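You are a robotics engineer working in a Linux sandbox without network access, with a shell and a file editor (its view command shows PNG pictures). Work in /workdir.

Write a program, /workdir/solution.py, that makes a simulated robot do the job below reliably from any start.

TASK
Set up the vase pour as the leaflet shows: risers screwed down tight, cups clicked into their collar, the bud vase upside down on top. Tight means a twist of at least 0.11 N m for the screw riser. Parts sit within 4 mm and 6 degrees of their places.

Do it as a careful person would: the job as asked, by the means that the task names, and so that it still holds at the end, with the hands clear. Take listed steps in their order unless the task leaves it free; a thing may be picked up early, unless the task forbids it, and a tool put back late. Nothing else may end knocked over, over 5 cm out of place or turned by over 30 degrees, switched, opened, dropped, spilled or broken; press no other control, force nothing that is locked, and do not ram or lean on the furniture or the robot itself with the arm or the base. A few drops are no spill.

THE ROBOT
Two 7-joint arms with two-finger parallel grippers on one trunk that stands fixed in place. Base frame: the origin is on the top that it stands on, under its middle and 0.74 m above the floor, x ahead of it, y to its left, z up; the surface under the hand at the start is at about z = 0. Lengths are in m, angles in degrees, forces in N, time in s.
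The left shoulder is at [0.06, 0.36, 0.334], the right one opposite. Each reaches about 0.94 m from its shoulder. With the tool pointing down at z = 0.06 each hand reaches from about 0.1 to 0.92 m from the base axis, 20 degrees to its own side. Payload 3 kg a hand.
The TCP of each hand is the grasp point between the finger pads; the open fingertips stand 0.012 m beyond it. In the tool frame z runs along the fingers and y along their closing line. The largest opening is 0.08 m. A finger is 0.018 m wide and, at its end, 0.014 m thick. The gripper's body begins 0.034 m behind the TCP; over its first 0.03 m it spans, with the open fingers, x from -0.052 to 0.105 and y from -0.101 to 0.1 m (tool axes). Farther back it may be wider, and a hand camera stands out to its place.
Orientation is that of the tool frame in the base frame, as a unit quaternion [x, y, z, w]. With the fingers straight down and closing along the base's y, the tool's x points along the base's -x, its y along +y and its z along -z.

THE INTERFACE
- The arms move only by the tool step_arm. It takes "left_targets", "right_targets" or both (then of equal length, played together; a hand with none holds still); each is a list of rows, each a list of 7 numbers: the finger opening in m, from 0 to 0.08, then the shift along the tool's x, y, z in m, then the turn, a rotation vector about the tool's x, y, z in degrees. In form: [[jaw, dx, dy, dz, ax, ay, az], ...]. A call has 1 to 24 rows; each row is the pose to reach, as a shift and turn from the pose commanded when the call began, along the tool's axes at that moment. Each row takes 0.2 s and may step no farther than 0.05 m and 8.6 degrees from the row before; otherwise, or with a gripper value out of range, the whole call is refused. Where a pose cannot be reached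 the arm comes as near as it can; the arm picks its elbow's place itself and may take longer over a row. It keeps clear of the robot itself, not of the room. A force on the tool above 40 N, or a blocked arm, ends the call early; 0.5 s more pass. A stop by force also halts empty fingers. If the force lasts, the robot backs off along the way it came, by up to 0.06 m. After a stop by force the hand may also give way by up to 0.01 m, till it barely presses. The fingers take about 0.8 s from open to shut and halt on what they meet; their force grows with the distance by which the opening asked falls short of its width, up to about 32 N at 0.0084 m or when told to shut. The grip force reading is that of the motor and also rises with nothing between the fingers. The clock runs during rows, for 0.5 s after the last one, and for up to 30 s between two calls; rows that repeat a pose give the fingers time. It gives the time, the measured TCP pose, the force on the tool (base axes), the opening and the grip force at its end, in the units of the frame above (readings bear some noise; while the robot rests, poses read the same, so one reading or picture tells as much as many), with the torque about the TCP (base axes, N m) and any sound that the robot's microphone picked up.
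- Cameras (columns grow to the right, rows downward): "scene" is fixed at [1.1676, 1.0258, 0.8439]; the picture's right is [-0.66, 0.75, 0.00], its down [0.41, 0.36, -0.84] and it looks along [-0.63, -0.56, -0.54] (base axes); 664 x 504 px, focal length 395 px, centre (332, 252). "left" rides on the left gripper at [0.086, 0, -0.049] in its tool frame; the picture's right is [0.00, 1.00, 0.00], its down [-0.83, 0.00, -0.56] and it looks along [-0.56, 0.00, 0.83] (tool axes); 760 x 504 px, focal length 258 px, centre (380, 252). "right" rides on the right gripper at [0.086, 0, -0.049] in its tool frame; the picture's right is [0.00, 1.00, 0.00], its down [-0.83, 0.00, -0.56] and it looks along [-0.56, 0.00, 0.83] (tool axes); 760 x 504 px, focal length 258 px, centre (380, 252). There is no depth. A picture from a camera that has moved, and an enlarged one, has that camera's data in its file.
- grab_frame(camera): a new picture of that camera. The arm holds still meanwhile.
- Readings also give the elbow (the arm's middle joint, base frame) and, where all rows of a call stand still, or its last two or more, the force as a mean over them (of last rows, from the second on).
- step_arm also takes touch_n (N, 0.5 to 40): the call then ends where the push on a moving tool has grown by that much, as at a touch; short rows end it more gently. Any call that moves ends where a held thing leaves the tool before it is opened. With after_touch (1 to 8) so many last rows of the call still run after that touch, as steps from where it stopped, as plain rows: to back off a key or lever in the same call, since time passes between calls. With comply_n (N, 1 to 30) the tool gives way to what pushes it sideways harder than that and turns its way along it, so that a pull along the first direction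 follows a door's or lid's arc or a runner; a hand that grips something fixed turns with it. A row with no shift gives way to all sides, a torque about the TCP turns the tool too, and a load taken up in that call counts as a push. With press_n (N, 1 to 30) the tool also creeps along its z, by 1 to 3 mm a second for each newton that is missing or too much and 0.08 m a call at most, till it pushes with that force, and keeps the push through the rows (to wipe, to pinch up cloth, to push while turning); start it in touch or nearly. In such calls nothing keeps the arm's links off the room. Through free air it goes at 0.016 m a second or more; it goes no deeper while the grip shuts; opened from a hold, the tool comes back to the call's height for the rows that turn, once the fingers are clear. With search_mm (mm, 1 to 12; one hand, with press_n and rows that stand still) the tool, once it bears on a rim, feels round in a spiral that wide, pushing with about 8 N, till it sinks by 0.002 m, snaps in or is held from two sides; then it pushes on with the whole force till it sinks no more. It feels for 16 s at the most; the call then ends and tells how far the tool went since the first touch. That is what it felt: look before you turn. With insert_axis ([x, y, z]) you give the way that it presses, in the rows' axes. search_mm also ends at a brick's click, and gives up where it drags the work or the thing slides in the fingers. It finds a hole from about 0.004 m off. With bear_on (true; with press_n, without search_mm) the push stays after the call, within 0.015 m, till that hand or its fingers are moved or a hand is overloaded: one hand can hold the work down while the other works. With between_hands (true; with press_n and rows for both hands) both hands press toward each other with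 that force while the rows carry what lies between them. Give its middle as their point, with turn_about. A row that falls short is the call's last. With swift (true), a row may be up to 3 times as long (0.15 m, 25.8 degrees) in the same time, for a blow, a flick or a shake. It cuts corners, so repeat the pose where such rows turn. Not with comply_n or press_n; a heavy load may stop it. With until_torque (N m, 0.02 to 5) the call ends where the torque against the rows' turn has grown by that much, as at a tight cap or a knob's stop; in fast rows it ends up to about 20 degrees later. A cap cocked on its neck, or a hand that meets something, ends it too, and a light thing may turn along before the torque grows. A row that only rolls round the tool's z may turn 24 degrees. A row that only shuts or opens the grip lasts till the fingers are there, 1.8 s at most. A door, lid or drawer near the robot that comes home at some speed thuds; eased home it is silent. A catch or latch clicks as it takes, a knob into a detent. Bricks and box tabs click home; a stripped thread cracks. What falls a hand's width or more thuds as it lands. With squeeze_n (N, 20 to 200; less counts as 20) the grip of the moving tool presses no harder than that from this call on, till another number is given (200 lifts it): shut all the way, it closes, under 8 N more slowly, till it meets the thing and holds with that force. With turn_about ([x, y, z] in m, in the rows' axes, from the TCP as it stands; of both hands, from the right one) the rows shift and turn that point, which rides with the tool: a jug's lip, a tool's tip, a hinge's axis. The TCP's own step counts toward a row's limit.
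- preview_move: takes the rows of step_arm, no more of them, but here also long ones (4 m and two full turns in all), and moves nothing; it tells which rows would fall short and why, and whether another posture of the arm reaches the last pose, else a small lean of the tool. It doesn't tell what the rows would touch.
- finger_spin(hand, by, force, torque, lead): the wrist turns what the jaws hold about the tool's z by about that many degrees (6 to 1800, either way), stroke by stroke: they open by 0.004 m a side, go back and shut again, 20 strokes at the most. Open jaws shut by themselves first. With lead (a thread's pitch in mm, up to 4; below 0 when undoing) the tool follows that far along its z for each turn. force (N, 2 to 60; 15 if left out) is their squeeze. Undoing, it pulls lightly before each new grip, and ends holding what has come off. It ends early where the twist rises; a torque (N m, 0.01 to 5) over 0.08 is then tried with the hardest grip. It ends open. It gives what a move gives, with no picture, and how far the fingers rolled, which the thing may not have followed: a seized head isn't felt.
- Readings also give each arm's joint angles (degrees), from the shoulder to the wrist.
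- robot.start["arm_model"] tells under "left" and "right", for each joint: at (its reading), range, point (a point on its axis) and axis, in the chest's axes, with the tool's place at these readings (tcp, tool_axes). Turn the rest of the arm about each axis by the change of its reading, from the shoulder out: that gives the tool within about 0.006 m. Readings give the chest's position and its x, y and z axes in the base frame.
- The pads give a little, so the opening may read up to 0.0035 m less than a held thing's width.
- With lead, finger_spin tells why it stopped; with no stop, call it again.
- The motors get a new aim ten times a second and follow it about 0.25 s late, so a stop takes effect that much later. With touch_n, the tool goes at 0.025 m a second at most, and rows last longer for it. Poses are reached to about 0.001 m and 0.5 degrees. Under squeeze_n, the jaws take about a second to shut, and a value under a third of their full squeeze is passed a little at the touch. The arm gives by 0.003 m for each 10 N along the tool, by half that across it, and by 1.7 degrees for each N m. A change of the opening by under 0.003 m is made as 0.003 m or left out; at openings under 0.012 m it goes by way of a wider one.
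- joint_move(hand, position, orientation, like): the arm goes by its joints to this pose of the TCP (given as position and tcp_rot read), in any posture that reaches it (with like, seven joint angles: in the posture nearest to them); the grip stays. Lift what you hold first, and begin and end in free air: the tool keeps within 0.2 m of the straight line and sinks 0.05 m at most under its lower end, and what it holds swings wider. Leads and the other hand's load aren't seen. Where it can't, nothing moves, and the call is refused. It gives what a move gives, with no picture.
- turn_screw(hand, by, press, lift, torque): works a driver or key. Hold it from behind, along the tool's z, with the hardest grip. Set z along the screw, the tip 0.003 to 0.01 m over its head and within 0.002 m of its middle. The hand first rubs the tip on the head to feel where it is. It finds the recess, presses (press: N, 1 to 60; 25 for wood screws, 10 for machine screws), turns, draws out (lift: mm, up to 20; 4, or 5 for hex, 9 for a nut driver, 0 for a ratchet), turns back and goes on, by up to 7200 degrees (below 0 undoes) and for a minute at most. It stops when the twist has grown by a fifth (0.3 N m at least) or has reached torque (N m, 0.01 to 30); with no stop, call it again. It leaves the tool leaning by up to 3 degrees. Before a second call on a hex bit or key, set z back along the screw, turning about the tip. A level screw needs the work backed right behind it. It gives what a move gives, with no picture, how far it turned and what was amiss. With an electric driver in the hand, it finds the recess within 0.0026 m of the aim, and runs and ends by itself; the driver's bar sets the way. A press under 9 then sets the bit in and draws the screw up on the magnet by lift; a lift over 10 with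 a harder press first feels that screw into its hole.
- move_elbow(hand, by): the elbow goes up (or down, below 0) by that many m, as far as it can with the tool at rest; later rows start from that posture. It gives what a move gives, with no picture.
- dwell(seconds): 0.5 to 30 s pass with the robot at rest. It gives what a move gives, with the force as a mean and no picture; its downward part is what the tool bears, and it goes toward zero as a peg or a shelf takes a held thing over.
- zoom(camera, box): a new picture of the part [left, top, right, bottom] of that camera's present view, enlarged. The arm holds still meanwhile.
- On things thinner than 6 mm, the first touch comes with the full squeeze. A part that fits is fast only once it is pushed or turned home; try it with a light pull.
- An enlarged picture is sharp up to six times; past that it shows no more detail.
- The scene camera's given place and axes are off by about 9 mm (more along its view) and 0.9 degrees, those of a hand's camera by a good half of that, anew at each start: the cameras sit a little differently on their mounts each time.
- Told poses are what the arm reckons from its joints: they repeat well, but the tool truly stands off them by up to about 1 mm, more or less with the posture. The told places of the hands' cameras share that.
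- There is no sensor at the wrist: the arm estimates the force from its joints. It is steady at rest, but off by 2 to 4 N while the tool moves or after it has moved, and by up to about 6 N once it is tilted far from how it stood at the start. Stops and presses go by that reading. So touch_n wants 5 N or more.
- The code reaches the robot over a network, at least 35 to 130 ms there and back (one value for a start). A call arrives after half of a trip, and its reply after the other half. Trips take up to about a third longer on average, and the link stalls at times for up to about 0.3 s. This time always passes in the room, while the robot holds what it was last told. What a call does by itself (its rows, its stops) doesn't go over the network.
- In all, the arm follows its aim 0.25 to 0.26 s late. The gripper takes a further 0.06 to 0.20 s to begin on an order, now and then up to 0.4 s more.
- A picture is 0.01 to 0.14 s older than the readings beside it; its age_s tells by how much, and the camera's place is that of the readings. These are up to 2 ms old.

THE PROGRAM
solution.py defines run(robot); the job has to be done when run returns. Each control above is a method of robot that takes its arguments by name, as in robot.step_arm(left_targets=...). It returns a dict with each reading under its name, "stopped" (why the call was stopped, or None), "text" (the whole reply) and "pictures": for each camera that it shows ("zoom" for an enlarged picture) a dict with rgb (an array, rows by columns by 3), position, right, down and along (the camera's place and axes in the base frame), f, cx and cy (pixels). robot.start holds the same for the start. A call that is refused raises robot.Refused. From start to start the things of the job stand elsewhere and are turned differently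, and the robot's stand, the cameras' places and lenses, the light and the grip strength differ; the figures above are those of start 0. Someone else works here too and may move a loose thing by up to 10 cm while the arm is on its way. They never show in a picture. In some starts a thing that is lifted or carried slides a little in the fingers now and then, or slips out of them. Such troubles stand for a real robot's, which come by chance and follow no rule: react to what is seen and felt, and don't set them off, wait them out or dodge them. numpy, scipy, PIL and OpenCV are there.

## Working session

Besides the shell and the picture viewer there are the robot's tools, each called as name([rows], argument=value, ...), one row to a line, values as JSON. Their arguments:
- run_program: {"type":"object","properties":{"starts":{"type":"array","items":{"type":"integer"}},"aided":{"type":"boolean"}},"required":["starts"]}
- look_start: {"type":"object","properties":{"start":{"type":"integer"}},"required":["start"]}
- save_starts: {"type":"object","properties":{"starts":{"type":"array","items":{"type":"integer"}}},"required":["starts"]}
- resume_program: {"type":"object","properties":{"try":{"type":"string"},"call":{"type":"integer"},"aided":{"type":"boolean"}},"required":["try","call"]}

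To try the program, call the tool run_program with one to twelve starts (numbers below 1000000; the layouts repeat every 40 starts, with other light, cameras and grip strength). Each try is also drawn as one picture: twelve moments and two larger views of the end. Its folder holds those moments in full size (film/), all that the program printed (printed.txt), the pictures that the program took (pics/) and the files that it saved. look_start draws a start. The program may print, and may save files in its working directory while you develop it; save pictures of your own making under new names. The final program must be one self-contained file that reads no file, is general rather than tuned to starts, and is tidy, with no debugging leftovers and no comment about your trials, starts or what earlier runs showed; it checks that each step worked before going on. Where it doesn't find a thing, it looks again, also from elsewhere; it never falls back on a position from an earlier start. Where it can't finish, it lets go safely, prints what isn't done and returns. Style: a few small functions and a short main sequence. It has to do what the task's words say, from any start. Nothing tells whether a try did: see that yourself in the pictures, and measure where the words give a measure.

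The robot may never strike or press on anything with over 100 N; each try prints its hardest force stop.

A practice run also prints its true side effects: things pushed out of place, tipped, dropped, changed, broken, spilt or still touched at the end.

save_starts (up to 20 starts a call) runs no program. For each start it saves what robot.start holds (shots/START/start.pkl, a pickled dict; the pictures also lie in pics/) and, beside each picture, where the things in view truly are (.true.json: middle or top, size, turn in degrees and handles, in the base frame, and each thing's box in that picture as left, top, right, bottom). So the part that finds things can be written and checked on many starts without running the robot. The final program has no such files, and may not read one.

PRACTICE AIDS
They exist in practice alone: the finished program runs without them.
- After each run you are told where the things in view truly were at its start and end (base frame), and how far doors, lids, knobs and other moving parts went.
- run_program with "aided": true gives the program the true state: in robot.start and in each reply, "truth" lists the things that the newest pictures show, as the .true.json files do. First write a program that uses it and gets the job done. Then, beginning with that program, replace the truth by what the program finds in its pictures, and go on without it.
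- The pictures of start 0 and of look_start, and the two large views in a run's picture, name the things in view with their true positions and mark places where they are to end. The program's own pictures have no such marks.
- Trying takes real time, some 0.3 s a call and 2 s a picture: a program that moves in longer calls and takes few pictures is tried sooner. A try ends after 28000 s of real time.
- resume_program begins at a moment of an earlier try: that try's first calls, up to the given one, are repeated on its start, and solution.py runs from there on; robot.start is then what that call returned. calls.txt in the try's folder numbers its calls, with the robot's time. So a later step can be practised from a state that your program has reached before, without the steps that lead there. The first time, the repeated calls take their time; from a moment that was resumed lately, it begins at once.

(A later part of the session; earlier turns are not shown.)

```bash
cd /workdir && cat src/d_cam.py src/e_see.py
```

```text
# ---------------------------------------------------------------- cameras

MOUNT = pose([0.086, 0, -0.049], axes([-0.5625, 0, 0.8269], Y))
DESK_COLOUR = np.array([132, 110, 87])


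def paint_masks(rgb):
    """Which pixels of a white-balanced picture show which paint; gleams and stains within a patch belong to it."""
    image = np.log(cv2.GaussianBlur(rgb.astype(np.float32), (0, 0), 0.7) + 6)
    warm, yellow, light = image[..., 0] - image[..., 1], image[..., 1] - image[..., 2], image[..., 1] - np.log(116)
    green, blue = (warm < -0.06) & (yellow > 0.12), (warm < -0.07) & (yellow < 0.12)
    wood = (np.abs(warm - 0.22) < 0.14) & (yellow > 0.12) & (light > -0.9)
    usual = cv2.blur((light + yellow) * wood, (251, 251)) / (cv2.blur(wood * 1.0, (251, 251)) + 1e-6)
    glass = (warm < np.where(light < -0.1, 0.08, -0.05)) & (yellow < 0.35) & (light > -1.1)
    glass &= cv2.blur(blue * 1.0, (61, 61)) > 0.02
    masks = {"red": warm > 0.45, "green": green, "blue": blue | glass, "teal": warm < -0.08,
             "level": green | ((light < -0.55) & (warm + yellow < 0.3)), "grey": warm + yellow < 0.22,
             "wood": wood, "board": wood & (light + yellow > usual + 0.1),
             "yellow": (np.abs(warm) < 0.15) & (yellow > 0.6) & (light > 0)}
    for paint, mask in masks.items():
        _, labels, stats, _ = cv2.connectedComponentsWithStats((~mask).astype(np.uint8), connectivity=4)
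        holes = stats[:, cv2.CC_STAT_AREA] < {"grey": 8000, "wood": 300}.get(paint, 1200)
        masks[paint] = (mask | holes[labels]).astype(np.uint8)
    return masks


@dataclass
class View:
    """A picture with its camera: told is the reported pose, fix corrects the mount and gain the colours."""
    rgb: np.ndarray
    told: np.ndarray
    f: float
    middle: np.ndarray
    jaw: float
    fix: np.ndarray
    gain: np.ndarray

    @classmethod
    def of(cls, picture, jaw, fix, gain):
        rot = Rotation.from_matrix(np.transpose([picture[k] for k in ("right", "down", "along")])).as_matrix()
        middle = np.array([picture["cx"], picture["cy"]]) - 0.5
        return cls(np.asarray(picture["rgb"], np.uint8), pose(picture["position"], rot), picture["f"], middle, jaw, fix, gain)

    @cached_property
    def T(self):
        return self.told @ self.fix

    @property
    def eye(self):
        return self.T[:3, 3]

    @cached_property
    def masks(self):
        return paint_masks(self.rgb * self.gain)

    @cached_property
    def clear(self):
        """Mask of the pixels that the camera's own hand does not hide."""
        mask = np.ones(self.rgb.shape[:2], np.uint8)
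        tool = self.told @ inverse(MOUNT)
        for middle, half in [*finger_boxes(self.jaw), ([0, 0, -0.055], [0.024, 0.1, 0.018])]:
            corners = apply(tool, middle + CORNERS * (np.array(half) + 0.0012))
            cv2.fillConvexPoly(mask, cv2.convexHull(self.project(corners).astype(np.int32)), 0)
        return mask

    def project(self, points):
        local = apply(inverse(self.T), points)
        return np.clip(self.middle + self.f * local[..., :2] / np.maximum(local[..., 2:], 1e-3), -5000, 5000)

    def rays(self, pixels):
        flat = (np.asarray(pixels, float) - self.middle) / self.f
        return unit(np.concatenate([flat, np.ones_like(flat[..., :1])], -1) @ self.T[:3, :3].T)

    def sample(self, image, points):
        """What an image of this view holds at a grid or a list of points in the room; 0 outside the picture."""
        pixels = self.project(points).astype(np.float32)
        values = cv2.remap(image, pixels.reshape(-1, *pixels.shape[-2:]), None, cv2.INTER_LINEAR)
        return values.reshape(pixels.shape[:-1] + image.shape[2:])


def eye_pose(eye, yaw, pitch):
    """The tool pose that puts the hand's camera at eye."""
    rot = downward(yaw, pitch)
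    return pose(eye - rot @ MOUNT[:3, 3], rot)


def floor_grid(x_range, y_range, z, pitch):
    x, y = np.meshgrid(np.arange(*x_range, pitch), np.arange(*y_range, pitch), indexing="ij")
    return np.stack([x, y, np.full_like(x, z)], -1)


def track_marks(views, reach):
    """Follows paint marks near the middle of the table through the views: pixels, NaN where unseen."""
    pitch, half = 0.0008, 11
    grid = floor_grid((0.25, 0.8), (-0.45, 0.45), 0.006, pitch)
    maps, valid = [], []
    for view in views:
        lab = view.sample(cv2.cvtColor(view.rgb.astype(np.float32) / 255, cv2.COLOR_RGB2LAB), grid)
        maps.append(lab * np.float32([0.3, 1, 1]))
        valid.append(cv2.erode(view.sample(view.clear, grid), np.ones((2 * half + 1,) * 2)))
    edge = half + reach + 1
    tracks = []
    for first in range(0, len(views), 2):
        inner = np.pad(valid[first][edge:-edge, edge:-edge], edge)
        marks = cv2.goodFeaturesToTrack(maps[first][..., 1] - 0.5 * maps[first][..., 2], 100, 0.003, 9, mask=inner, blockSize=9)
        for col, row in marks[:, 0].astype(int):
            patch = maps[first][row - half:row + half + 1, col - half:col + half + 1]
            track = np.full((len(views), 2), np.nan)
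            for k, view in enumerate(views):
                match = cv2.matchTemplate(maps[k][row - edge:row + edge + 1, col - edge:col + edge + 1], patch, cv2.TM_CCOEFF_NORMED)
                i, j = np.array(np.unravel_index(match[1:-1, 1:-1].argmax(), (2 * reach + 1,) * 2)) + 1
                if match[i, j] > 0.85 and valid[k][row + i - reach - 1, col + j - reach - 1]:
                    di, dj = vertex(*match[i - 1:i + 2, j]), vertex(*match[i, j - 1:j + 2])
                    track[k] = view.project(grid[row, col] + pitch * np.array([i + di - reach - 1, j + dj - reach - 1, 0]))
            if np.isfinite(track[:, 0]).sum() >= 4:
                tracks.append(track)
    return np.array(tracks)


def vertex(before, peak, after):
    """Where the parabola through three even samples has its top."""
    return np.clip(0.5 * (after - before) / np.maximum(2 * peak - before - after, 1e-9), -1, 1)


def ray_misses(views, tracks):
    """By how far each ray misses the point where the rays of its track meet best."""
    seen = np.isfinite(tracks[..., 0])
    rays = np.stack([view.rays(np.nan_to_num(tracks[:, k])) for k, view in enumerate(views)], 1)
    eyes = np.array([view.eye for view in views])
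    across = (np.eye(3) - rays[..., None] * rays[..., None, :]) * seen[..., None, None]
    points = np.linalg.solve(across.sum(1), np.einsum("tvij,vj->ti", across, eyes)[..., None])[..., 0]
    return np.einsum("tvij,tvj->tvi", across, points[:, None] - eyes), points


def calibrate(views):
    """The correction of a hand camera's mount under which its views agree, and the gain that evens out its colours."""
    v = np.zeros(6)
    for reach in (22, 6):
        tracks = track_marks([replace(view, fix=nudge(v)) for view in views], reach)
        if len(tracks) < 12:
            raise Trouble("too few marks on the table to calibrate a hand camera")

        def misses(v):
            return ray_misses([replace(view, fix=nudge(v)) for view in views], tracks)[0]

        for limit in (0.002, 0.0008, 0.0006):
            v = least_squares(lambda v: np.r_[misses(v).ravel(), v * 0.005], v, loss="cauchy", f_scale=limit / 2).x
            worst = np.linalg.norm(misses(v), axis=2).max(1)
            tracks = tracks[worst <= max(2 * limit, np.median(worst))]
    grid = floor_grid((0.35, 0.7), (-0.5, 0.5), 0, 0.01)
    desk = np.vstack([view.sample(view.rgb, grid)[view.sample(view.clear, grid) > 0] for view in views])
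    return nudge(v), DESK_COLOUR / np.median(desk, 0)




# ---------------------------------------------------------------- finding things in pictures

def outline(views, paint):
    """Rays through the outlines of a paint's patches: eye, direction, outward normal and angular length of each."""
    found = [np.zeros((0, 10))]
    for view in views:
        inside = cv2.erode(view.clear, np.ones((7, 7)), borderValue=0)
        for contour in cv2.findContours(view.masks[paint], cv2.RETR_LIST, cv2.CHAIN_APPROX_NONE)[0]:
            pixels = contour[:, 0]
            if len(pixels) > 30:
                chord = unit(np.roll(pixels, -3, 0) - np.roll(pixels, 3, 0))
                edge = pixels + 0.45 * chord[:, ::-1] * [-1, 1]
                rays = view.rays(edge)
                normals = unit(np.cross(rays, view.rays(edge + chord)))
                table = np.column_stack([np.tile(view.eye, (len(rays), 1)), rays, normals, np.full(len(rays), 1 / view.f)])
                found.append(table[inside[pixels[:, 1], pixels[:, 0]] > 0])
    return np.vstack(found)


def rays_near(thing, rays, most):
    off = np.linalg.norm(np.cross(thing.middle - rays[:, :3], rays[:, 3:6]), axis=1)
    near = rays[off < thing.kind.reach + 0.015]
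    stride = 1 + len(near) // most
    return near[::stride] * np.r_[np.ones(9), stride]


def grazes(thing, rays):
    """For outline rays: their nearest point to the thing, and their gap to it (large if it faces away)."""
    eyes, directions, normals = rays[:, :3], rays[:, 3:6], rays[:, 6:9]
    points = eyes + directions * np.sum((thing.middle - eyes) * directions, 1, keepdims=True)
    for span, count in ((1, 21), (0.1, 7), (0.025, 7)):
        along = points[:, None] + directions[:, None] * np.linspace(-span, span, count)[:, None] * thing.kind.reach
        gaps = thing.distance(along)
        points = along[np.arange(len(rays)), gaps.argmin(1)]
    facing = thing.distance(points + 0.004 * normals) - thing.distance(points - 0.004 * normals) > 0.002
    return points, np.where(facing, gaps.min(1), 1)


def fit(thing, rays, free=ANY_MOTION, scales=(8, 6, 4, 3, 2, 1.5, 1, 1)):
    """A copy of a thing, moved by the motions in free till the outline rays graze it."""
    for scale in np.array(scales) / 1000:
        near = rays_near(thing, rays, 400 if scale > 0.0015 else 1200)
        points, gaps = grazes(thing, near)
        J = np.hstack([near[:, 6:9], np.cross(points - thing.middle, near[:, 6:9])])
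        weights = 1 / (1 + (gaps / scale) ** 2) ** 2
        damping = np.diag([1, 1, 1] + [thing.kind.reach ** 2] * 3) / 2
        v = free.T @ np.linalg.solve(free @ (J.T * weights @ J + damping) @ free.T, free @ (J.T @ (weights * gaps)))
        thing = Thing(thing.kind, pose(thing.middle + v[:3], nudge(v)[:3, :3] @ thing.T[:3, :3]))
    return thing


def support(thing, views, rays):
    """The share of a thing's outline that the views bear out."""
    expected = 0.05
    for view in views:
        hull = cv2.convexHull(view.project(thing.skin).astype(np.int32))
        expected += np.sum(cv2.polylines(np.zeros_like(view.clear), [hull], True, 1) & view.clear) / view.f
    near = rays_near(thing, rays, 2000)
    return np.sum(near[:, 9] * np.exp(-(grazes(thing, near)[1] / (0.0014 + 0.006 * thing.kind.reach)) ** 2)) / expected


def best_fit(kind, starts, views, rays, free, doubt=lambda thing: 0):
    """The best of the fits from several starting poses, and its support; doubt counts against a fit."""
    fits = [fit(Thing(kind, T), rays, free) for T in starts]
    return max(((thing, support(thing, views, rays)) for thing in fits), key=lambda pair: pair[1] - doubt(pair[0]))


def refit(thing, views, doubt):
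    """A thing fitted anew to views, either way round and standing level if that suits them, and its support."""
    kind, rays = thing.kind, outline(views, thing.kind.paint)
    starts = [thing.T, thing.T @ pose(rot=turn(X, 180))][:1 + kind.round]
    best, backing = best_fit(kind, starts, views, rays, ANY_MOTION,
                             lambda fitted: doubt(fitted) + 0.04 * (fitted.axis @ thing.axis < 0))
    if abs(best.axis[2]) > 0.9:
        start = pose(best.middle, axes(Z * best.axis[2], best.T[:3, 0]))
        level, level_backing = best_fit(kind, [start], views, rays, LEVEL_MOTION)
        if level_backing > 0.94 * backing:
            return level, level_backing
    return best, backing


def occupied(views, paint, points):
    """How surely each point lies in something of this paint; a view in which other parts hide it has no say."""
    votes, voters = 0, 0
    for view in views:
        others = view.masks["red"] | view.masks["green"] | view.masks["blue"] | view.masks["grey"] * (paint == "board")
        votes = votes + view.sample(view.clear & view.masks[paint], points).astype(np.float32)
        voters = voters + view.sample(view.clear & (view.masks[paint] | 1 - others), points).astype(np.float32)
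    return np.where(voters >= 2, (votes / np.maximum(voters, 1)) ** 3, 0.3)


def vacated(thing, view):
    """Whether the bare ground shows where a thing should be."""
    core = apply(thing.T, 0.7 * thing.kind.skin)
    bare = view.clear & (view.masks["wood"] | view.masks["grey"]) & 1 - view.masks[thing.kind.paint]
    return view.sample(bare, core).mean() > 0.2


def rested(kind, rot, spot):
    """The pose in which a thing that is turned by rot just touches the ground at the height of spot."""
    return pose(spot - Z * (kind.skin @ rot[2]).min(), rot)


def resting_turns(kind):
    if kind.round:
        return [axes(Z), axes(-Z)][:1 if kind is RISER else 2] + [axes(heading(a)) for a in range(0, 360, 20)]
    yaws = range(-135, -44, 5) if kind is LEAFLET else range(0, 180, 6)
    return [turn(Z, a) @ turn(X, roll) for a in yaws for roll in ((0, 90) if kind is LEVEL else (0,))]


def search(kind, count, views, known=(), ground=0.0, free=FLAT_MOTION, least=0.4, doubt=lambda thing: 0):
    """Finds up to count things of a kind anywhere on the desk, apart from the known ones."""
    z = ground + min(0.016, 1.4 * kind.half.min())
    grid = floor_grid((0.05, 0.9), (-0.72, 0.72), z, 0.003)
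    span = 0.003 * (int(kind.reach / 0.003) + 4)
    patch = floor_grid((-span, span + 0.001), (-span, span + 0.001), z, 0.003)
    taken, rays = occupied(views, kind.paint, grid), outline(views, kind.paint)
    rests, scores, found = [rested(kind, rot, Z * ground) for rot in resting_turns(kind)], [], []
    for thing in known:
        taken[(thing.kind.paint == kind.paint) & (thing.distance(grid + Z * (thing.middle[2] - z)) < 0)] = 0
    for T in rests:
        gap = Thing(kind, T).distance(patch)
        core, halo = gap < 0, (gap > 0.003) & (gap < 0.012)
        scores.append(cv2.filter2D(taken, -1, core / core.sum() - 0.6 * halo / halo.sum(), borderType=cv2.BORDER_CONSTANT))
    scores = np.array(scores)
    for thing in known:
        scores[:, thing.distance(grid) < 0] = 0
    for _ in range(count + 6):
        _, row, col = np.unravel_index(scores.argmax(), scores.shape)
        window = np.s_[max(row - 4, 0):row + 5, max(col - 4, 0):col + 5]
        local = scores[(slice(None), *window)].reshape(len(rests), -1)
        if len(found) == count or local.max() < 0.15:
            break
        starts = [shifted(rests[k], grid[window].reshape(-1, 3)[local[k].argmax()] * [1, 1, 0])
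                  for k in np.argsort(-local.max(1))[:10] if local[k].max() > 0.7 * local.max()]
        best, backing = best_fit(kind, starts, views, rays, free, doubt)
        scores[:, np.linalg.norm(grid - grid[row, col], axis=2) < max(0.015, 0.25 * kind.reach)] = 0
        if backing > least and all(thing.distance(best.middle) > 0 for thing in [*known, *found]):
            found.append(best)
            scores[:, best.distance(grid) < 0.004] = 0
    return found
```

```bash
cd /workdir && cat src/f_world.py src/g_arm.py
```

```text
# ---------------------------------------------------------------- room to move

def rod(a, b, radius):
    """A row of balls, each as x, y, z and radius."""
    return np.linspace([*a, radius], [*b, radius], 2 + int(np.linalg.norm(np.subtract(a, b)) / radius))


def beads(points, radius):
    return np.column_stack([points, np.full(len(points), radius)])


PALM = np.vstack([rod((x, -y, z), (x, y, z), radius) for x, y, z, radius in (
    (0, 0.078, -0.068, 0.036), (0.011, 0.092, -0.046, 0.014), (-0.011, 0.092, -0.046, 0.014),
    (-0.044, 0.01, -0.05, 0.013), (-0.04, 0.01, -0.072, 0.019), (0.08, 0.008, -0.071, 0.029),
    (0.045, 0.005, -0.09, 0.026), (0, 0, -0.135, 0.05), (0, 0, -0.175, 0.052), (0, 0, -0.22, 0.056))])


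def hand_balls(jaw, held=None):
    """Balls in the tool frame that cover the hand and what it holds."""
    spots = np.array(list(product((-1, 0, 1), (-1, 1), (-1, 1))))
    fingers = np.vstack([middle + spots * half for middle, half in finger_boxes(jaw)])
    return np.vstack([PALM, beads(fingers, 0.001), beads(held.skin if held else np.zeros((0, 3)), 0)])


def carried(balls, poses):
    """Balls of a moving frame at each of its poses."""
    points = balls[:, :3] @ poses[:, :3, :3].transpose(0, 2, 1) + poses[:, None, :3, 3]
    return np.concatenate([points, np.broadcast_to(balls[:, 3:], (*points.shape[:2], 1))], 2)


def arm_balls(chain, postures, hand):
    """Balls that cover hand, wrist and forearm in each posture."""
    poses, joints, directions = chain.forward(postures)
    wrist = [(joints[:, 5] + side * directions[:, 5], 0.062) for side in (-0.06, -0.02, 0.02, 0.06)]
    forearm = [(joints[:, 5] + t * (joints[:, 3] - joints[:, 5]), 0.08 + 0.02 * t) for t in np.linspace(0.17, 1, 6)]
    return np.concatenate([carried(hand, poses), np.stack([beads(*link) for link in wrist + forearm], 1)], 1)


PAN_PIECES = [cuboid((0, 0, -0.007), (0.25, 0.2, 0.006)),
              *(cuboid((side * 0.126, 0, 0), (0.022, 0.218, 0.02)) for side in (-1, 1)),
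              *(cuboid((0, side * 0.0985, 0), (0.273, 0.022, 0.02)) for side in (-1, 1)),
              *(post(stud - Z * 0.01, 0.006, STUD_TIP) for stud in STUDS)]


class Scene:
    """What is known of the desk: furniture that stays, the pan, the parts built on it and the loose ones."""

    def __init__(self):
        self.fixed, self.boards, self.built, self.loose = [], [], [], []
        self.pan, self.desk, self.cleared = None, None, []

    def obstacles(self):
        pan = [Thing(piece.kind, self.pan.T @ piece.T) for piece in PAN_PIECES] if self.pan else []
        return [*self.fixed, *self.boards, *pan, *self.built, *self.loose]

    def gaps(self, balls, without=()):
        """For each set of balls, how far it stays from the desk and from each obstacle (told up to 0.05 m)."""
        points, radii = balls[..., :3], balls[..., 3]
        gaps = [(points[..., 2] - radii).min(-1)]
        for thing in self.obstacles():
            if thing not in without:
                local = apply(inverse(thing.T), points)
                near = (np.abs(local) - thing.kind.half).max(-1) < radii + 0.05
                gap = np.full(radii.shape, 0.05)
                gap[near] = thing.kind.distance(local[near]) - radii[near]
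                gaps.append(gap.min(-1))
        return np.minimum(np.stack(gaps, -1), 0.05)

    def risk(self, balls, without=()):
        """For each set of balls, a cost that grows as things come close and is infinite where they touch."""
        gaps = self.gaps(balls, without)
        return np.where(gaps.min(-1) > 0, np.exp(-np.abs(gaps) / 0.005).sum(-1), np.inf)

    def drop(self, thing):
        """How far a thing is above the desk, a board, the pan's floor or the canvas; below 0 if sunk in."""
        skin, floor = thing.skin, 0
        for other in self.obstacles():
            if other.kind in (BOARD, CANVAS, PAN_PIECES[0].kind) and other.middle[2] < thing.middle[2] - 0.005:
                over = (np.abs(apply(inverse(other.T), skin)) < other.kind.half)[:, :2].all(1)
                floor = np.maximum(floor, over * (other.middle[2] + other.kind.half[2]))
        return (skin[:, 2] - floor).min()

    def doubt(self, thing):
        """A cost for a pose in which a thing floats or is sunk."""
        return np.clip(40 * (abs(self.drop(thing)) - 0.003), 0, 0.25)

    def on_pan(self, x, y, z):
        """The pose of the pan's axes at x and y from its middle and z above the desk."""
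        return self.pan.T @ pose((x, y, z - self.pan.middle[2]))

    def move_pan(self, T):
        for thing in self.built:
            thing.T = T @ inverse(self.pan.T) @ thing.T
        self.pan.T = T

    def free_spots(self, thing, near, count=5):
        """Level places with room around them where a thing can be put down, the best first."""
        spots = floor_grid((0.3, 0.76), (-0.52, 0.53), 0, 0.015).reshape(-1, 3)
        spots = spots[[cv2.pointPolygonTest(self.desk, tuple(spot[:2]), True) > 0.05 + thing.kind.reach for spot in spots]]
        for board in self.boards:
            inside = (np.abs(apply(inverse(board.T), spots)) - board.kind.half)[:, :2].max(1)
            spots[inside < 0, 2] = board.kind.height
            spots = spots[np.abs(inside) > thing.kind.reach]
        others = [other for other in self.obstacles() if other is not thing and other not in self.boards]
        room = np.min([other.distance(spots + Z * 0.015) for other in others], 0) - thing.kind.reach
        score = np.where(room > 0.012, np.minimum(room, 0.09), -1) - 0.15 * np.linalg.norm(spots - near, axis=1)
        best = []
        while len(best) < count and score.max() > -1:
            best.append(spots[score.argmax()])
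            score[np.linalg.norm(spots - best[-1], axis=1) < 0.07] = -1
        return best


# ---------------------------------------------------------------- the arms

DETOURS = [np.radians([turn_in, -lift, 0, bend, 0, wrist, 0]) for lift, bend, wrist, turn_in in sorted(
    product((0, 12, 25, 45), (0, 20, -20), (0, 35), (0, 15, -15)), key=np.linalg.norm)]


class Arm:
    """One arm with its hand and camera; held is the thing in the fingers, posed in the tool frame."""

    def __init__(self, robot, side, scene):
        self.robot, self.side, self.scene, self.chain = robot, side, scene, Chain(robot.start, side)
        self.mirror = np.array([1, 1 if side == "right" else -1, 1])
        self.fix, self.gain, self.jaw, self.held = np.eye(4), np.ones(3), OPEN, None
        self.read(robot.start)

    def read(self, reply):
        side = self.side
        self.T = pose(reply[f"{side}_position"], Rotation.from_quat(reply[f"{side}_tcp_rot"]).as_matrix())
        self.q, self.width = np.radians(reply[f"{side}_joint angles"]), reply[f"{side}_width"]
        if self.held and self.width < 0.5 * self.held.kind.half[1]:
            name, self.held = self.held.kind.name, None
            raise Trouble(f"the {name} is no longer in the fingers")

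    def call(self, control, **arguments):
        try:
            reply = getattr(self.robot, control)(**arguments)
        except self.robot.Refused as refusal:
            raise Trouble(f"{control} was refused: {refusal}") from None
        self.read(reply)
        return reply

    def rows(self, poses):
        moves = [inverse(self.T) @ T for T in poses]
        rows = [[self.jaw, *T[:3, 3], *Rotation.from_matrix(T[:3, :3]).as_rotvec(degrees=True)] for T in moves]
        return {f"{self.side}_targets": np.array(rows).tolist()}

    def set_jaw(self, jaw, **options):
        if jaw != self.jaw:
            self.jaw = jaw
            self.call("step_arm", **self.rows([self.T] * 2), **options)

    def slide(self, goal, step=0.025, **options):
        """Moves the tool toward goal in a straight line; tells whether nothing stopped it."""
        poses = line(self.T, goal, step, 7)
        return not any(self.call("step_arm", **self.rows(poses[k:k + 24]), **options)["stopped"]
                       for k in range(0, len(poses), 24))

    def move(self, goal, **options):
        """A slide that has to arrive."""
        if np.abs(goal - self.T).max() > 0.0005:
            if not self.slide(goal, **options) or np.linalg.norm((goal - self.T)[:3, 3]) > 0.005:
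                raise Trouble(f"the {self.side} hand was held up")

    def is_clear(self, postures, balls, margin=0.0, without=()):
        return self.scene.gaps(arm_balls(self.chain, postures, balls), without).min() > margin

    def way(self, posture, T, shift):
        """The postures on a straight way from T, or None."""
        return self.chain.follow(posture, [T, *line(T, shifted(T, shift), 0.015, 7)])

    def posture(self, T, balls, exits=(Z * 0.01,), margin=0.0, without=()):
        """A posture that reaches T and can leave it by each of the shifts in exits, or None."""
        for posture in self.chain.postures(T):
            ways = [self.way(posture, T, shift) for shift in exits]
            if all(way is not None and self.is_clear(way, balls, margin, without) for way in ways):
                return posture

    def swing(self, posture):
        """Goes to a posture by the joints, in pieces short enough to keep to the way that was checked."""
        pieces = 1 + int(np.abs(posture - self.q)[:6].max() / 1.2)
        stops = np.linspace(self.q, posture, pieces + 1)[1:]
        for q, T in zip(stops, self.chain.forward(stops)[0]):
            reply = self.call("joint_move", hand=self.side, position=T[:3, 3].tolist(), like=np.degrees(q).tolist(),
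                              orientation=Rotation.from_matrix(T[:3, :3]).as_quat().tolist())
            if reply["stopped"]:
                raise Trouble(f"the {self.side} arm was held up")

    def can_swing(self, stops, balls):
        """Whether the arm keeps a safe gap, less only near the ends, when it swings through the postures in stops."""
        postures = np.vstack([np.linspace(a, b, 4 + int(np.abs(a - b).max() / 0.07)) for a, b in zip(stops, stops[1:])])
        balls = arm_balls(self.chain, postures, balls)
        gaps, tips = self.scene.gaps(balls), balls[:, len(PALM), :3]
        need = [0.8 * gaps[end] + 0.15 * np.linalg.norm(tips - tips[end], axis=1)[:, None] for end in (0, -1)]
        return gaps.min() > 0 and np.all(gaps >= np.minimum(np.minimum(*need), 0.03)) and self.chain.room(postures).min() > 2

    def travel(self, goal, posture):
        """Goes to goal, rising and sinking at the ends and bending its way as far as the things between ask for."""
        balls, ends = hand_balls(self.jaw, self.held), []
        for level in (0, 0.11, 0.16, 0.23, 0.33):
            rise, sink = (Z * max(level - T[2, 3], 0) for T in (self.T, goal))
            up, down = self.way(self.q, self.T, rise), self.way(posture, goal, sink)
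            if up is not None and down is not None and self.is_clear(down, balls):
                ends.append((rise, sink, up[-1], down[-1]))
        for detour, (rise, sink, first, last) in product(DETOURS, ends):
            stops = [first, (first + last) / 2 + detour, last] if detour.any() else [first, last]
            if self.can_swing(stops, balls):
                self.move(shifted(self.T, rise))
                for stop in stops[1:]:
                    self.swing(stop)
                return self.move(goal) if sink.any() else None
        raise Trouble(f"no free way for the {self.side} arm")

    def approach(self, T, posture, shift):
        """Travels to where a straight move back along shift ends at T."""
        self.travel(shifted(T, shift), self.way(posture, T, shift)[-1])

    def park(self):
        """Makes room for the other arm."""
        if self.T[1, 3] * self.mirror[1] > -0.39 or self.T[2, 3] < 0.3:
            for x, y in product((0.42, 0.52), (-0.46, -0.4)):
                rest = pose(self.mirror * (x, y, 0.34), downward(0))
                if (posture := self.posture(rest, PALM)) is not None:
                    return self.travel(rest, posture)

    def look(self):
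        picture = self.robot.grab_frame(camera=self.side)["pictures"][self.side]
        return View.of(picture, self.width, self.fix, self.gain)

    def look_from(self, tools):
        """A view from each of the tool poses that can be reached."""
        self.set_jaw(OPEN)
        views = []
        for T in tools:
            posture = self.posture(T, hand_balls(OPEN), margin=0.03)
            if posture is not None:
                self.travel(T, posture)
                views.append(self.look())
        return views

    def inspect(self, thing):
        """Two close views of a thing, from either side."""
        heights = max(0.2, 1.8 * thing.kind.reach) + np.array([0, 0.06, 0.13])
        outward = bearing(thing.middle - self.chain.points[0])
        for height, yaw, back in product(heights, outward + np.array([0, 40, -40]), (0.1, 0.5, -0.2)):
            eyes = [thing.middle + height * (Z + turn(Z, yaw) @ (-back, side, 0)) for side in (-0.55, 0.55)]
            tools = [eye_pose(eye, yaw, 22 - 50 * back) for eye in eyes]
            if all(self.posture(T, hand_balls(OPEN), margin=0.03) is not None for T in tools):
                return self.look_from(tools)
        raise Trouble(f"no place to see the {thing.kind.name} from")


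def arm_for(arms, point):
    """The arm on the side of point, with the other one parked."""
    arm, other = arms if point[1] < 0.1 else arms[::-1]
    other.park()
    return arm


def move_together(arms, paths, **options):
    """Plays a path for each arm, of equal lengths; tells whether nothing stopped them."""
    for k in range(0, len(paths[0]), 24):
        rows = [arm.rows(path[k:k + 24]) for arm, path in zip(arms, paths)]
        reply = arms[0].call("step_arm", **rows[0], **rows[1], **options)
        arms[1].read(reply)
        if reply["stopped"]:
            return False
    return True
```

```bash
cd /workdir && cat src/h_survey.py src/i_handle.py
```

```text
# ---------------------------------------------------------------- looking over the desk

# Eye, yaw and pitch of the right hand's views; the left hand takes their mirror images.
CROSSING_VIEWS = [((0.56, 0.01, 0.3), 200, 30), ((0.51, 0.09, 0.29), 110, 52), ((0.44, -0.17, 0.3), 60, 0),
                  ((0.52, 0, 0.3), -40, 30), ((0.48, -0.05, 0.36), 0, 25)]
SURVEY_VIEWS = [((0.42, -0.2, 0.4), 0, 22), ((0.62, -0.14, 0.37), 20, 28), ((0.62, -0.44, 0.37), 0, 28),
                ((0.42, -0.44, 0.39), 0, 22)]
OTHER_STANDPOINTS = [(0, 0, 0), (-0.06, 0.07, 0.05), (0.07, 0.03, -0.03)]
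PARTS = {CANVAS: 1, WIDE: 1, VASE: 1, SLIM: 1, RISER: 4, COLLAR: 1, LEVEL: 1}
TEAL_STAIN = np.array([-0.063, 0.013, -0.004])


def tour(arms, side, stations, shift=(0, 0, 0)):
    arm = arms[side]
    arms[1 - side].park()
    return arm.look_from([eye_pose(arm.mirror * np.add(eye, shift), arm.mirror[1] * yaw, pitch)
                          for eye, yaw, pitch in stations])


def first_look(arms, shift):
    """Calibrates both hand cameras; gives each one's survey views, and the crossing views of both."""
    sides, crossing = [], []
    for side, arm in enumerate(arms):
        close, wide = tour(arms, side, CROSSING_VIEWS, shift), tour(arms, side, SURVEY_VIEWS, shift)
        arm.fix, arm.gain = calibrate(close + wide)
        sides.append([replace(view, fix=arm.fix, gain=arm.gain) for view in wide])
        crossing += [replace(view, fix=arm.fix, gain=arm.gain) for view in close]
    return sides, crossing


def find_pan(views):
    """The pan, with its x axis pointing away from the teal stain, as in the leaflet."""
    for pan in search(PAN, 1, views):
        stain = TEAL_STAIN + floor_grid((-0.012, 0.012), (-0.012, 0.012), 0, 0.002)
        return Thing(PAN, max((pan.T, pan.T @ pose(rot=turn(Z, 180))),
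                              key=lambda T: occupied(views, "teal", apply(T, stain)).sum()))
    raise Trouble("the pan is not in sight")


def blobs(mask, grid, least):
    """The flat coordinates of the cells of each connected patch that has least cells or more."""
    count, labels = cv2.connectedComponents(cv2.morphologyEx(mask.astype(np.uint8), cv2.MORPH_OPEN, np.ones((2, 2))))
    return [np.float32(grid[labels == k, :2]) for k in range(1, count) if np.sum(labels == k) >= least]


def map_room(scene, views, crossing):
    """Notes the pan, the desk's outline, the boards and all that must not be touched."""
    pan = find_pan(views)
    known = search(CANVAS, 1, views, [pan], 0.036, ANY_MOTION)
    leaflet = search(LEAFLET, 1, views + crossing, [pan, *known], least=0.35)
    boards = search(BOARD, 2, views, least=0.2)
    grid = floor_grid((0.1, 0.95), (-0.85, 0.7), 0.002, 0.01)
    wood = blobs(occupied(views, "wood", grid) > 0.4, grid, 200)
    if not (known and leaflet and wood and len(boards) == 2):
        raise Trouble("the canvas, the leaflet or a parts board is not in sight")
    desk = cv2.convexHull(np.vstack(wood))
    (_, wall), (front, left) = desk[:, 0].min(0), desk[:, 0].max(0)
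    strange = np.min([thing.distance(grid + Z * 0.02) for thing in [pan, *known, *leaflet]], 0) > 0.045
    strange &= (grid[..., 0] < front - 0.02) & (grid[..., 1] > wall + 0.02) & (grid[..., 1] < left - 0.2)
    cloth = occupied(views, "grey", grid + Z * 0.02) - occupied(views, "blue", grid + Z * 0.02) > 0.6
    heaps = blobs(cloth & strange, grid, 60)
    scene.fixed = [*leaflet, cuboid((0.5, wall - 0.05, 0.5), (1.4, 0.1, 1)),
                   cuboid((0, 0, -0.02), (0.15, 0.1, 0.049), known[0].T),
                   *(post(np.array([0.05, y, 0]), 0.11, 0.14) for y in (-0.36, 0.36)),
                   *(cuboid((0, 0, 0.085), (*size, 0.17), pose((*middle, 0), turn(Z, yaw)))
                     for middle, size, yaw in map(cv2.minAreaRect, heaps))]
    scene.pan, scene.boards, scene.desk = pan, boards, desk


def find_parts(scene, sides, found):
    """Adds to found the loose parts that the views show, on the desk, in the pan or on the canvas."""
    for kind, count in PARTS.items():
        near, far = sides[::-1] if kind in (CANVAS, WIDE, VASE) else sides
        for views, ground in product((near, far), (0.036, 0.047, 0.012) if kind is CANVAS else (0.006, 0.064)):
            known = [*scene.built, *found, *([] if kind is CANVAS else scene.fixed)]
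            missing = count - sum(thing.kind is kind for thing in scene.built + found)
            if missing > 0:
                found += [thing for thing in search(kind, missing, views, known, ground, ANY_MOTION, doubt=scene.doubt)
                          if cv2.pointPolygonTest(scene.desk, tuple(thing.middle[:2]), True) > -0.03]


def survey(arms, scene):
    """Finds the pan and all loose parts, looking again from elsewhere while one is missing."""
    found = []
    for shift in OTHER_STANDPOINTS:
        try:
            if scene.pan:
                sides = [tour(arms, side, SURVEY_VIEWS, shift) for side in (0, 1)]
                follow_pan(scene, sides[0] + sides[1])
            else:
                sides, crossing = first_look(arms, shift)
                map_room(scene, sides[0] + sides[1], crossing)
        except Trouble as trouble:
            print("Looking again:", trouble)
            continue
        find_parts(scene, sides, found)
        scene.loose = list(found)
        if len(scene.built + found) == sum(PARTS.values()):
            return
    if not scene.pan:
        raise Trouble("the desk could not be made out")


def follow_pan(scene, views):
    """Notes where the pan is now; what is built on it has gone along."""
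    pan, backing = best_fit(PAN, [scene.pan.T], views, outline(views, PAN.paint), FLAT_MOTION)
    if backing < 0.5:
        pan = find_pan(views)
        if pan.T[:3, 0] @ scene.pan.T[:3, 0] < 0:
            pan.T = pan.T @ pose(rot=turn(Z, 180))
    scene.move_pan(pan.T)


def locate(arm, thing, least=0.4):
    """Looks closely at a thing and notes its pose; the loose things around it must be where they were."""
    scene, views = arm.scene, arm.inspect(thing)
    if thing is scene.pan:
        follow_pan(scene, views)
    else:
        seen, backing = refit(thing, views, scene.doubt)
        if backing < least:
            raise Trouble(f"the {thing.kind.name} is not where it was")
        drop = scene.drop(seen)
        thing.T = shifted(seen.T, -Z * drop * (abs(drop) < 0.004))
    for other in scene.loose:
        if np.linalg.norm(other.middle - thing.middle) < 0.2 and all(vacated(other, view) for view in views):
            raise Trouble(f"the {other.kind.name} has moved")
    return thing


# ---------------------------------------------------------------- picking and placing

BACK_OFF, LIFT = 0.06, 0.04
END_GRIP = {RISER: 0.022, SLIM: 0.095, WIDE: 0.058, COLLAR: 0.0245, LEVEL: 0.016}
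SIDE_GRIPS = {RISER: (0.022, 0.027), SLIM: (0.07, 0.085, 0.1), WIDE: (0.025, 0.045), COLLAR: (0.008,),
              VASE: (0.045, 0.03, 0.06), LEVEL: (0.016,)}
STANDING_TILTS = {RISER: (0, 8, -8, 16, -16)}


class Blocked(Trouble):
    """The hand has no room at a point."""

    def __init__(self, text, point):
        super().__init__(text)
        self.point = point


def grip_at(kind, height, pitch):
    """The tool in a thing's frame, gripping its axis at height; at pitch 0 it comes from the thing's top."""
    return pose(Z * (height - kind.height / 2), downward(0, pitch)) @ pose(-Z * 0.003)


def end_grips(kind):
    return [(grip_at(kind, END_GRIP[kind], pitch), abs(pitch) / 8) for pitch in (0, 10, -10, 20, -20, 30, -30)]


def side_grips(kind):
    return [(grip_at(kind, height, pitch), 0.2 * rank)
            for rank, height in enumerate(SIDE_GRIPS[kind]) for pitch in np.arange(-180, 180, 7.5)]


def opening(kind):
    return min(OPEN, 2 * kind.half[1] + 0.015)


def spins(kind, step):
    return [pose(rot=turn(Z, a)) for a in range(0, 360, step if kind.round else 180)]


def grip_frames(thing):
    """The frames, all alike to a thing's shape, whose y axis is level enough to close the fingers along."""
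    T = pose(thing.middle, axes(thing.axis, Z + 0.001 * X)) if thing.kind.round else thing.T
    return [(T @ spin, 4 * abs((T @ spin)[2, 1])) for spin in spins(thing.kind, 15) if abs((T @ spin)[2, 1]) < 0.4]


def goal_frames(kind, T):
    return [(T @ spin, 0) for spin in spins(kind, 15)]


def resting_frames(kind, spots, tilts):
    """Frames in which a thing touches the ground at one of the spots, with a cost for leaning."""
    if not spots:
        raise Trouble(f"no free spot for the {kind.name}")
    return [(rested(kind, turn(Z, yaw) @ turn(Y, tilt), spot), 0.1 * rank + (wrap(tilt, 90) / 12) ** 2)
            for rank, spot in enumerate(spots) for yaw in range(0, 360, 30) for tilt in tilts]


def ranked(arm, frames, grip, balls, without):
    """The frames in which the hand has room for a grip, each after its cost, the cheapest first."""
    tools = np.array([T for T, _ in frames]) @ grip
    outward = unit((tools[:, :3, 3] - arm.chain.points[0]) * (X + Y))
    cost = [cost for _, cost in frames] + np.arccos(np.clip(-tools[:, 2, 2], -1, 1)) ** 2
    cost += np.sum((0.15 * tools[:, :3, 0] - 0.5 * tools[:, :3, 2]) * outward, 1)
    possible = np.flatnonzero((tools[:, 2, 2] < 0.4) & ((tools[:, 2] @ np.c_[PALM[:, :3], np.ones(len(PALM))].T - PALM[:, 3]).min(1) > 0))
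    if len(possible):
        cost[possible] += arm.scene.risk(carried(balls, tools[possible]), without)
    return sorted(((cost[k], frames[k][0]) for k in possible if np.isfinite(cost[k])), key=lambda pair: pair[0])


def best_reachable(arm, options, grip, balls, lift, without):
    """Cost, frame and posture of the best of the ranked frames that the arm can come to and leave."""
    best = np.inf, None, None
    for cost, frame in options[:16]:
        if cost + 0.4 < best[0]:
            tool = frame @ grip
            posture = arm.posture(tool, balls, (-BACK_OFF * tool[:3, 2], lift * Z), without=without)
            if posture is not None and cost + arm.chain.strain(posture) < best[0]:
                best = cost + arm.chain.strain(posture), frame, posture
    return best


def plan_pick(arm, thing, grips, goals, depth):
    """The grip, frame and posture with which the arm best takes a thing to bring it to one of the goals."""
    balls, frames, plans, best = hand_balls(opening(thing.kind)), grip_frames(thing), [], (np.inf,)
    for grip, cost in grips if frames else ():
        picks = ranked(arm, frames, grip, balls, ())
        puts = picks and ranked(arm, goals, grip, balls, [thing])
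        if puts:
            plans.append((cost + picks[0][0] + puts[0][0], cost, grip, picks, puts))
    for bound, cost, grip, picks, puts in sorted(plans, key=lambda plan: plan[0])[:20]:
        if bound + 0.6 < best[0]:
            pick_cost, frame, posture = best_reachable(arm, picks, grip, balls, LIFT, [thing])
            if pick_cost < np.inf:
                cost += pick_cost + best_reachable(arm, puts, grip, balls, depth + 0.02, [thing])[0]
                best = (cost, grip, frame, posture) if cost < best[0] else best
    if best[0] == np.inf:
        at_goal = not any(ranked(arm, goals, grip, balls, [thing]) for grip, _ in grips)
        raise Blocked(f"no room to handle the {thing.kind.name}", goals[0][0][:3, 3] if at_goal else thing.middle)
    return best[1:]


def plan_put(arm, kind, grip, goals, depth):
    """The goal and posture at which the arm best holds a thing with a grip."""
    balls = hand_balls(opening(kind))
    cost, goal, posture = best_reachable(arm, ranked(arm, goals, grip, balls, ()), grip, balls, depth + 0.02, ())
    if cost == np.inf:
        raise Blocked(f"no room for the hand at the {kind.name}'s place", goals[0][0][:3, 3])
    return goal, posture


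def reach_for(arm, thing, tool, posture):
    """Brings the open fingers round a thing, after a last look that it is still there."""
    arm.set_jaw(opening(thing.kind))
    arm.approach(tool, posture, -BACK_OFF * tool[:3, 2])
    if vacated(thing, arm.look()):
        raise Trouble(f"the {thing.kind.name} has moved")
    arm.move(tool, touch_n=8)


def pick(arm, thing, grips, goals, depth=0.0):
    kind = thing.kind
    grip, frame, posture = plan_pick(arm, thing, grips, goals, depth)
    reach_for(arm, thing, frame @ grip, posture)
    arm.set_jaw(0, squeeze_n=200 if kind in (RISER, LEVEL) else 20)
    held = Thing(kind, inverse(grip))
    if abs(held.distance(Y * arm.width / 2 + np.outer((-0.006, 0.003, 0.012), Z)).min()) > 0.005:
        raise Trouble(f"the fingers did not close on the {kind.name} as they should")
    arm.held = held
    arm.scene.loose.remove(thing)
    arm.move(shifted(arm.T, LIFT * Z), step=0.012)


def sight_held(arm, view):
    """Notes how the held thing sits between the pads; gives by how far that differs from before."""
    before, (x, y, z) = Thing(arm.held.kind, arm.T @ arm.held.T), arm.T[:3, :3].T
    free = np.array([[*x, 0, 0, 0], [*z, 0, 0, 0], [0, 0, 0, *y]])
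    starts = [shifted(arm.T @ pose(rot=turn(Y, pitch)) @ arm.held.T, -Z * sag) for pitch in (0, 20, -20) for sag in (0, 0.01)]
    seen, backing = best_fit(before.kind, starts, [view], outline([view], before.kind.paint), free)
    if backing < 0.25:
        raise Trouble(f"the {before.kind.name} does not show in the fingers")
    arm.held = Thing(before.kind, inverse(arm.T) @ seen.T)
    return np.linalg.norm(seen.skin - before.skin, axis=1).max()


def hover(arm, goals, depth=0.0, base=None):
    """Carries the held thing over the best of the goals; gives the tool pose that puts it there."""
    for _ in range(4):
        grip = inverse(arm.held.T)
        goal, posture = plan_put(arm, arm.held.kind, grip, goals, depth)
        arm.approach(goal @ grip, posture, Z * (depth + 0.02))
        view = arm.look()
        if base and vacated(base, view):
            raise Trouble(f"the {base.kind.name} has moved")
        if sight_held(arm, view) < 0.004:
            return goal @ inverse(arm.held.T)
    raise Trouble(f"the {arm.held.kind.name} keeps sliding in the fingers")


def lower(arm, tool, depth=0.0):
    """Lowers the held thing into place till it touches; gives how far above tool that was."""
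    arm.move(shifted(tool, Z * (depth + 0.006)), step=0.01)
    if arm.slide(shifted(tool, Z * 0.002), step=0.002, touch_n=5):
        arm.slide(shifted(tool, -Z * 0.002), step=0.001, touch_n=5)
    return arm.T[2, 3] - tool[2, 3]


def let_go(arm):
    """Opens the fingers and notes the thing as loose."""
    thing, arm.held = Thing(arm.held.kind, arm.T @ arm.held.T), None
    arm.set_jaw(opening(thing.kind))
    arm.scene.loose.append(thing)
    return thing


def back_off(arm):
    arm.move(shifted(arm.T, -BACK_OFF * arm.T[:3, 2]), step=0.015)


def put_down(arm, goals):
    lower(arm, hover(arm, goals))
    thing = let_go(arm)
    back_off(arm)
    if thing.kind.round and abs(thing.axis[2]) > 0.9:
        thing.T = rested(thing.kind, axes(Z * thing.axis[2]), thing.middle * (X + Y) + Z * thing.skin[:, 2].min())
    return thing


def shift_to_spot(arm, thing, tilts):
    """Sets a thing down on a free spot, with its axis at one of the tilts from upright."""
    spots = arm.scene.free_spots(thing, (2 * thing.middle + arm.scene.pan.middle) / 3)
    goals = resting_frames(thing.kind, spots, tilts)
    pick(arm, thing, side_grips(thing.kind), goals)
    return put_down(arm, goals)


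def make_room(arms, scene, point):
    """Moves the loose thing that most crowds a point to a free spot, the same way up."""
    things = [thing for thing in scene.loose if thing.kind is not CANVAS and thing.distance(point) < 0.2
              and all(flat_gap(thing.middle, spot) > 0.015 for spot in scene.cleared)]
    for thing in sorted(things, key=lambda thing: thing.distance(point) - thing.middle[2]):
        arm = arm_for(arms, thing.middle)
        tilt = 90 * round(angle(locate(arm, thing).axis, Z) / 90)
        with suppress(Blocked):
            return scene.cleared.append(shift_to_spot(arm, thing, {tilt, -tilt % 360}).middle)
    raise Trouble("nothing can be moved out of the way")


def stand_up(arms, thing):
    """Turns a thing onto its foot, by way of lying if it stands on its head; gives it, located, with its arm."""
    for _ in range(5):
        arm = arm_for(arms, thing.middle)
        tilt = angle(locate(arm, thing).axis, Z)
        if tilt < 28:
            return arm, thing
        thing = shift_to_spot(arm, thing, STANDING_TILTS.get(thing.kind, (0,)) if tilt < 140 else (90, -90))
    raise Trouble(f"the {thing.kind.name} does not stay upright")
```

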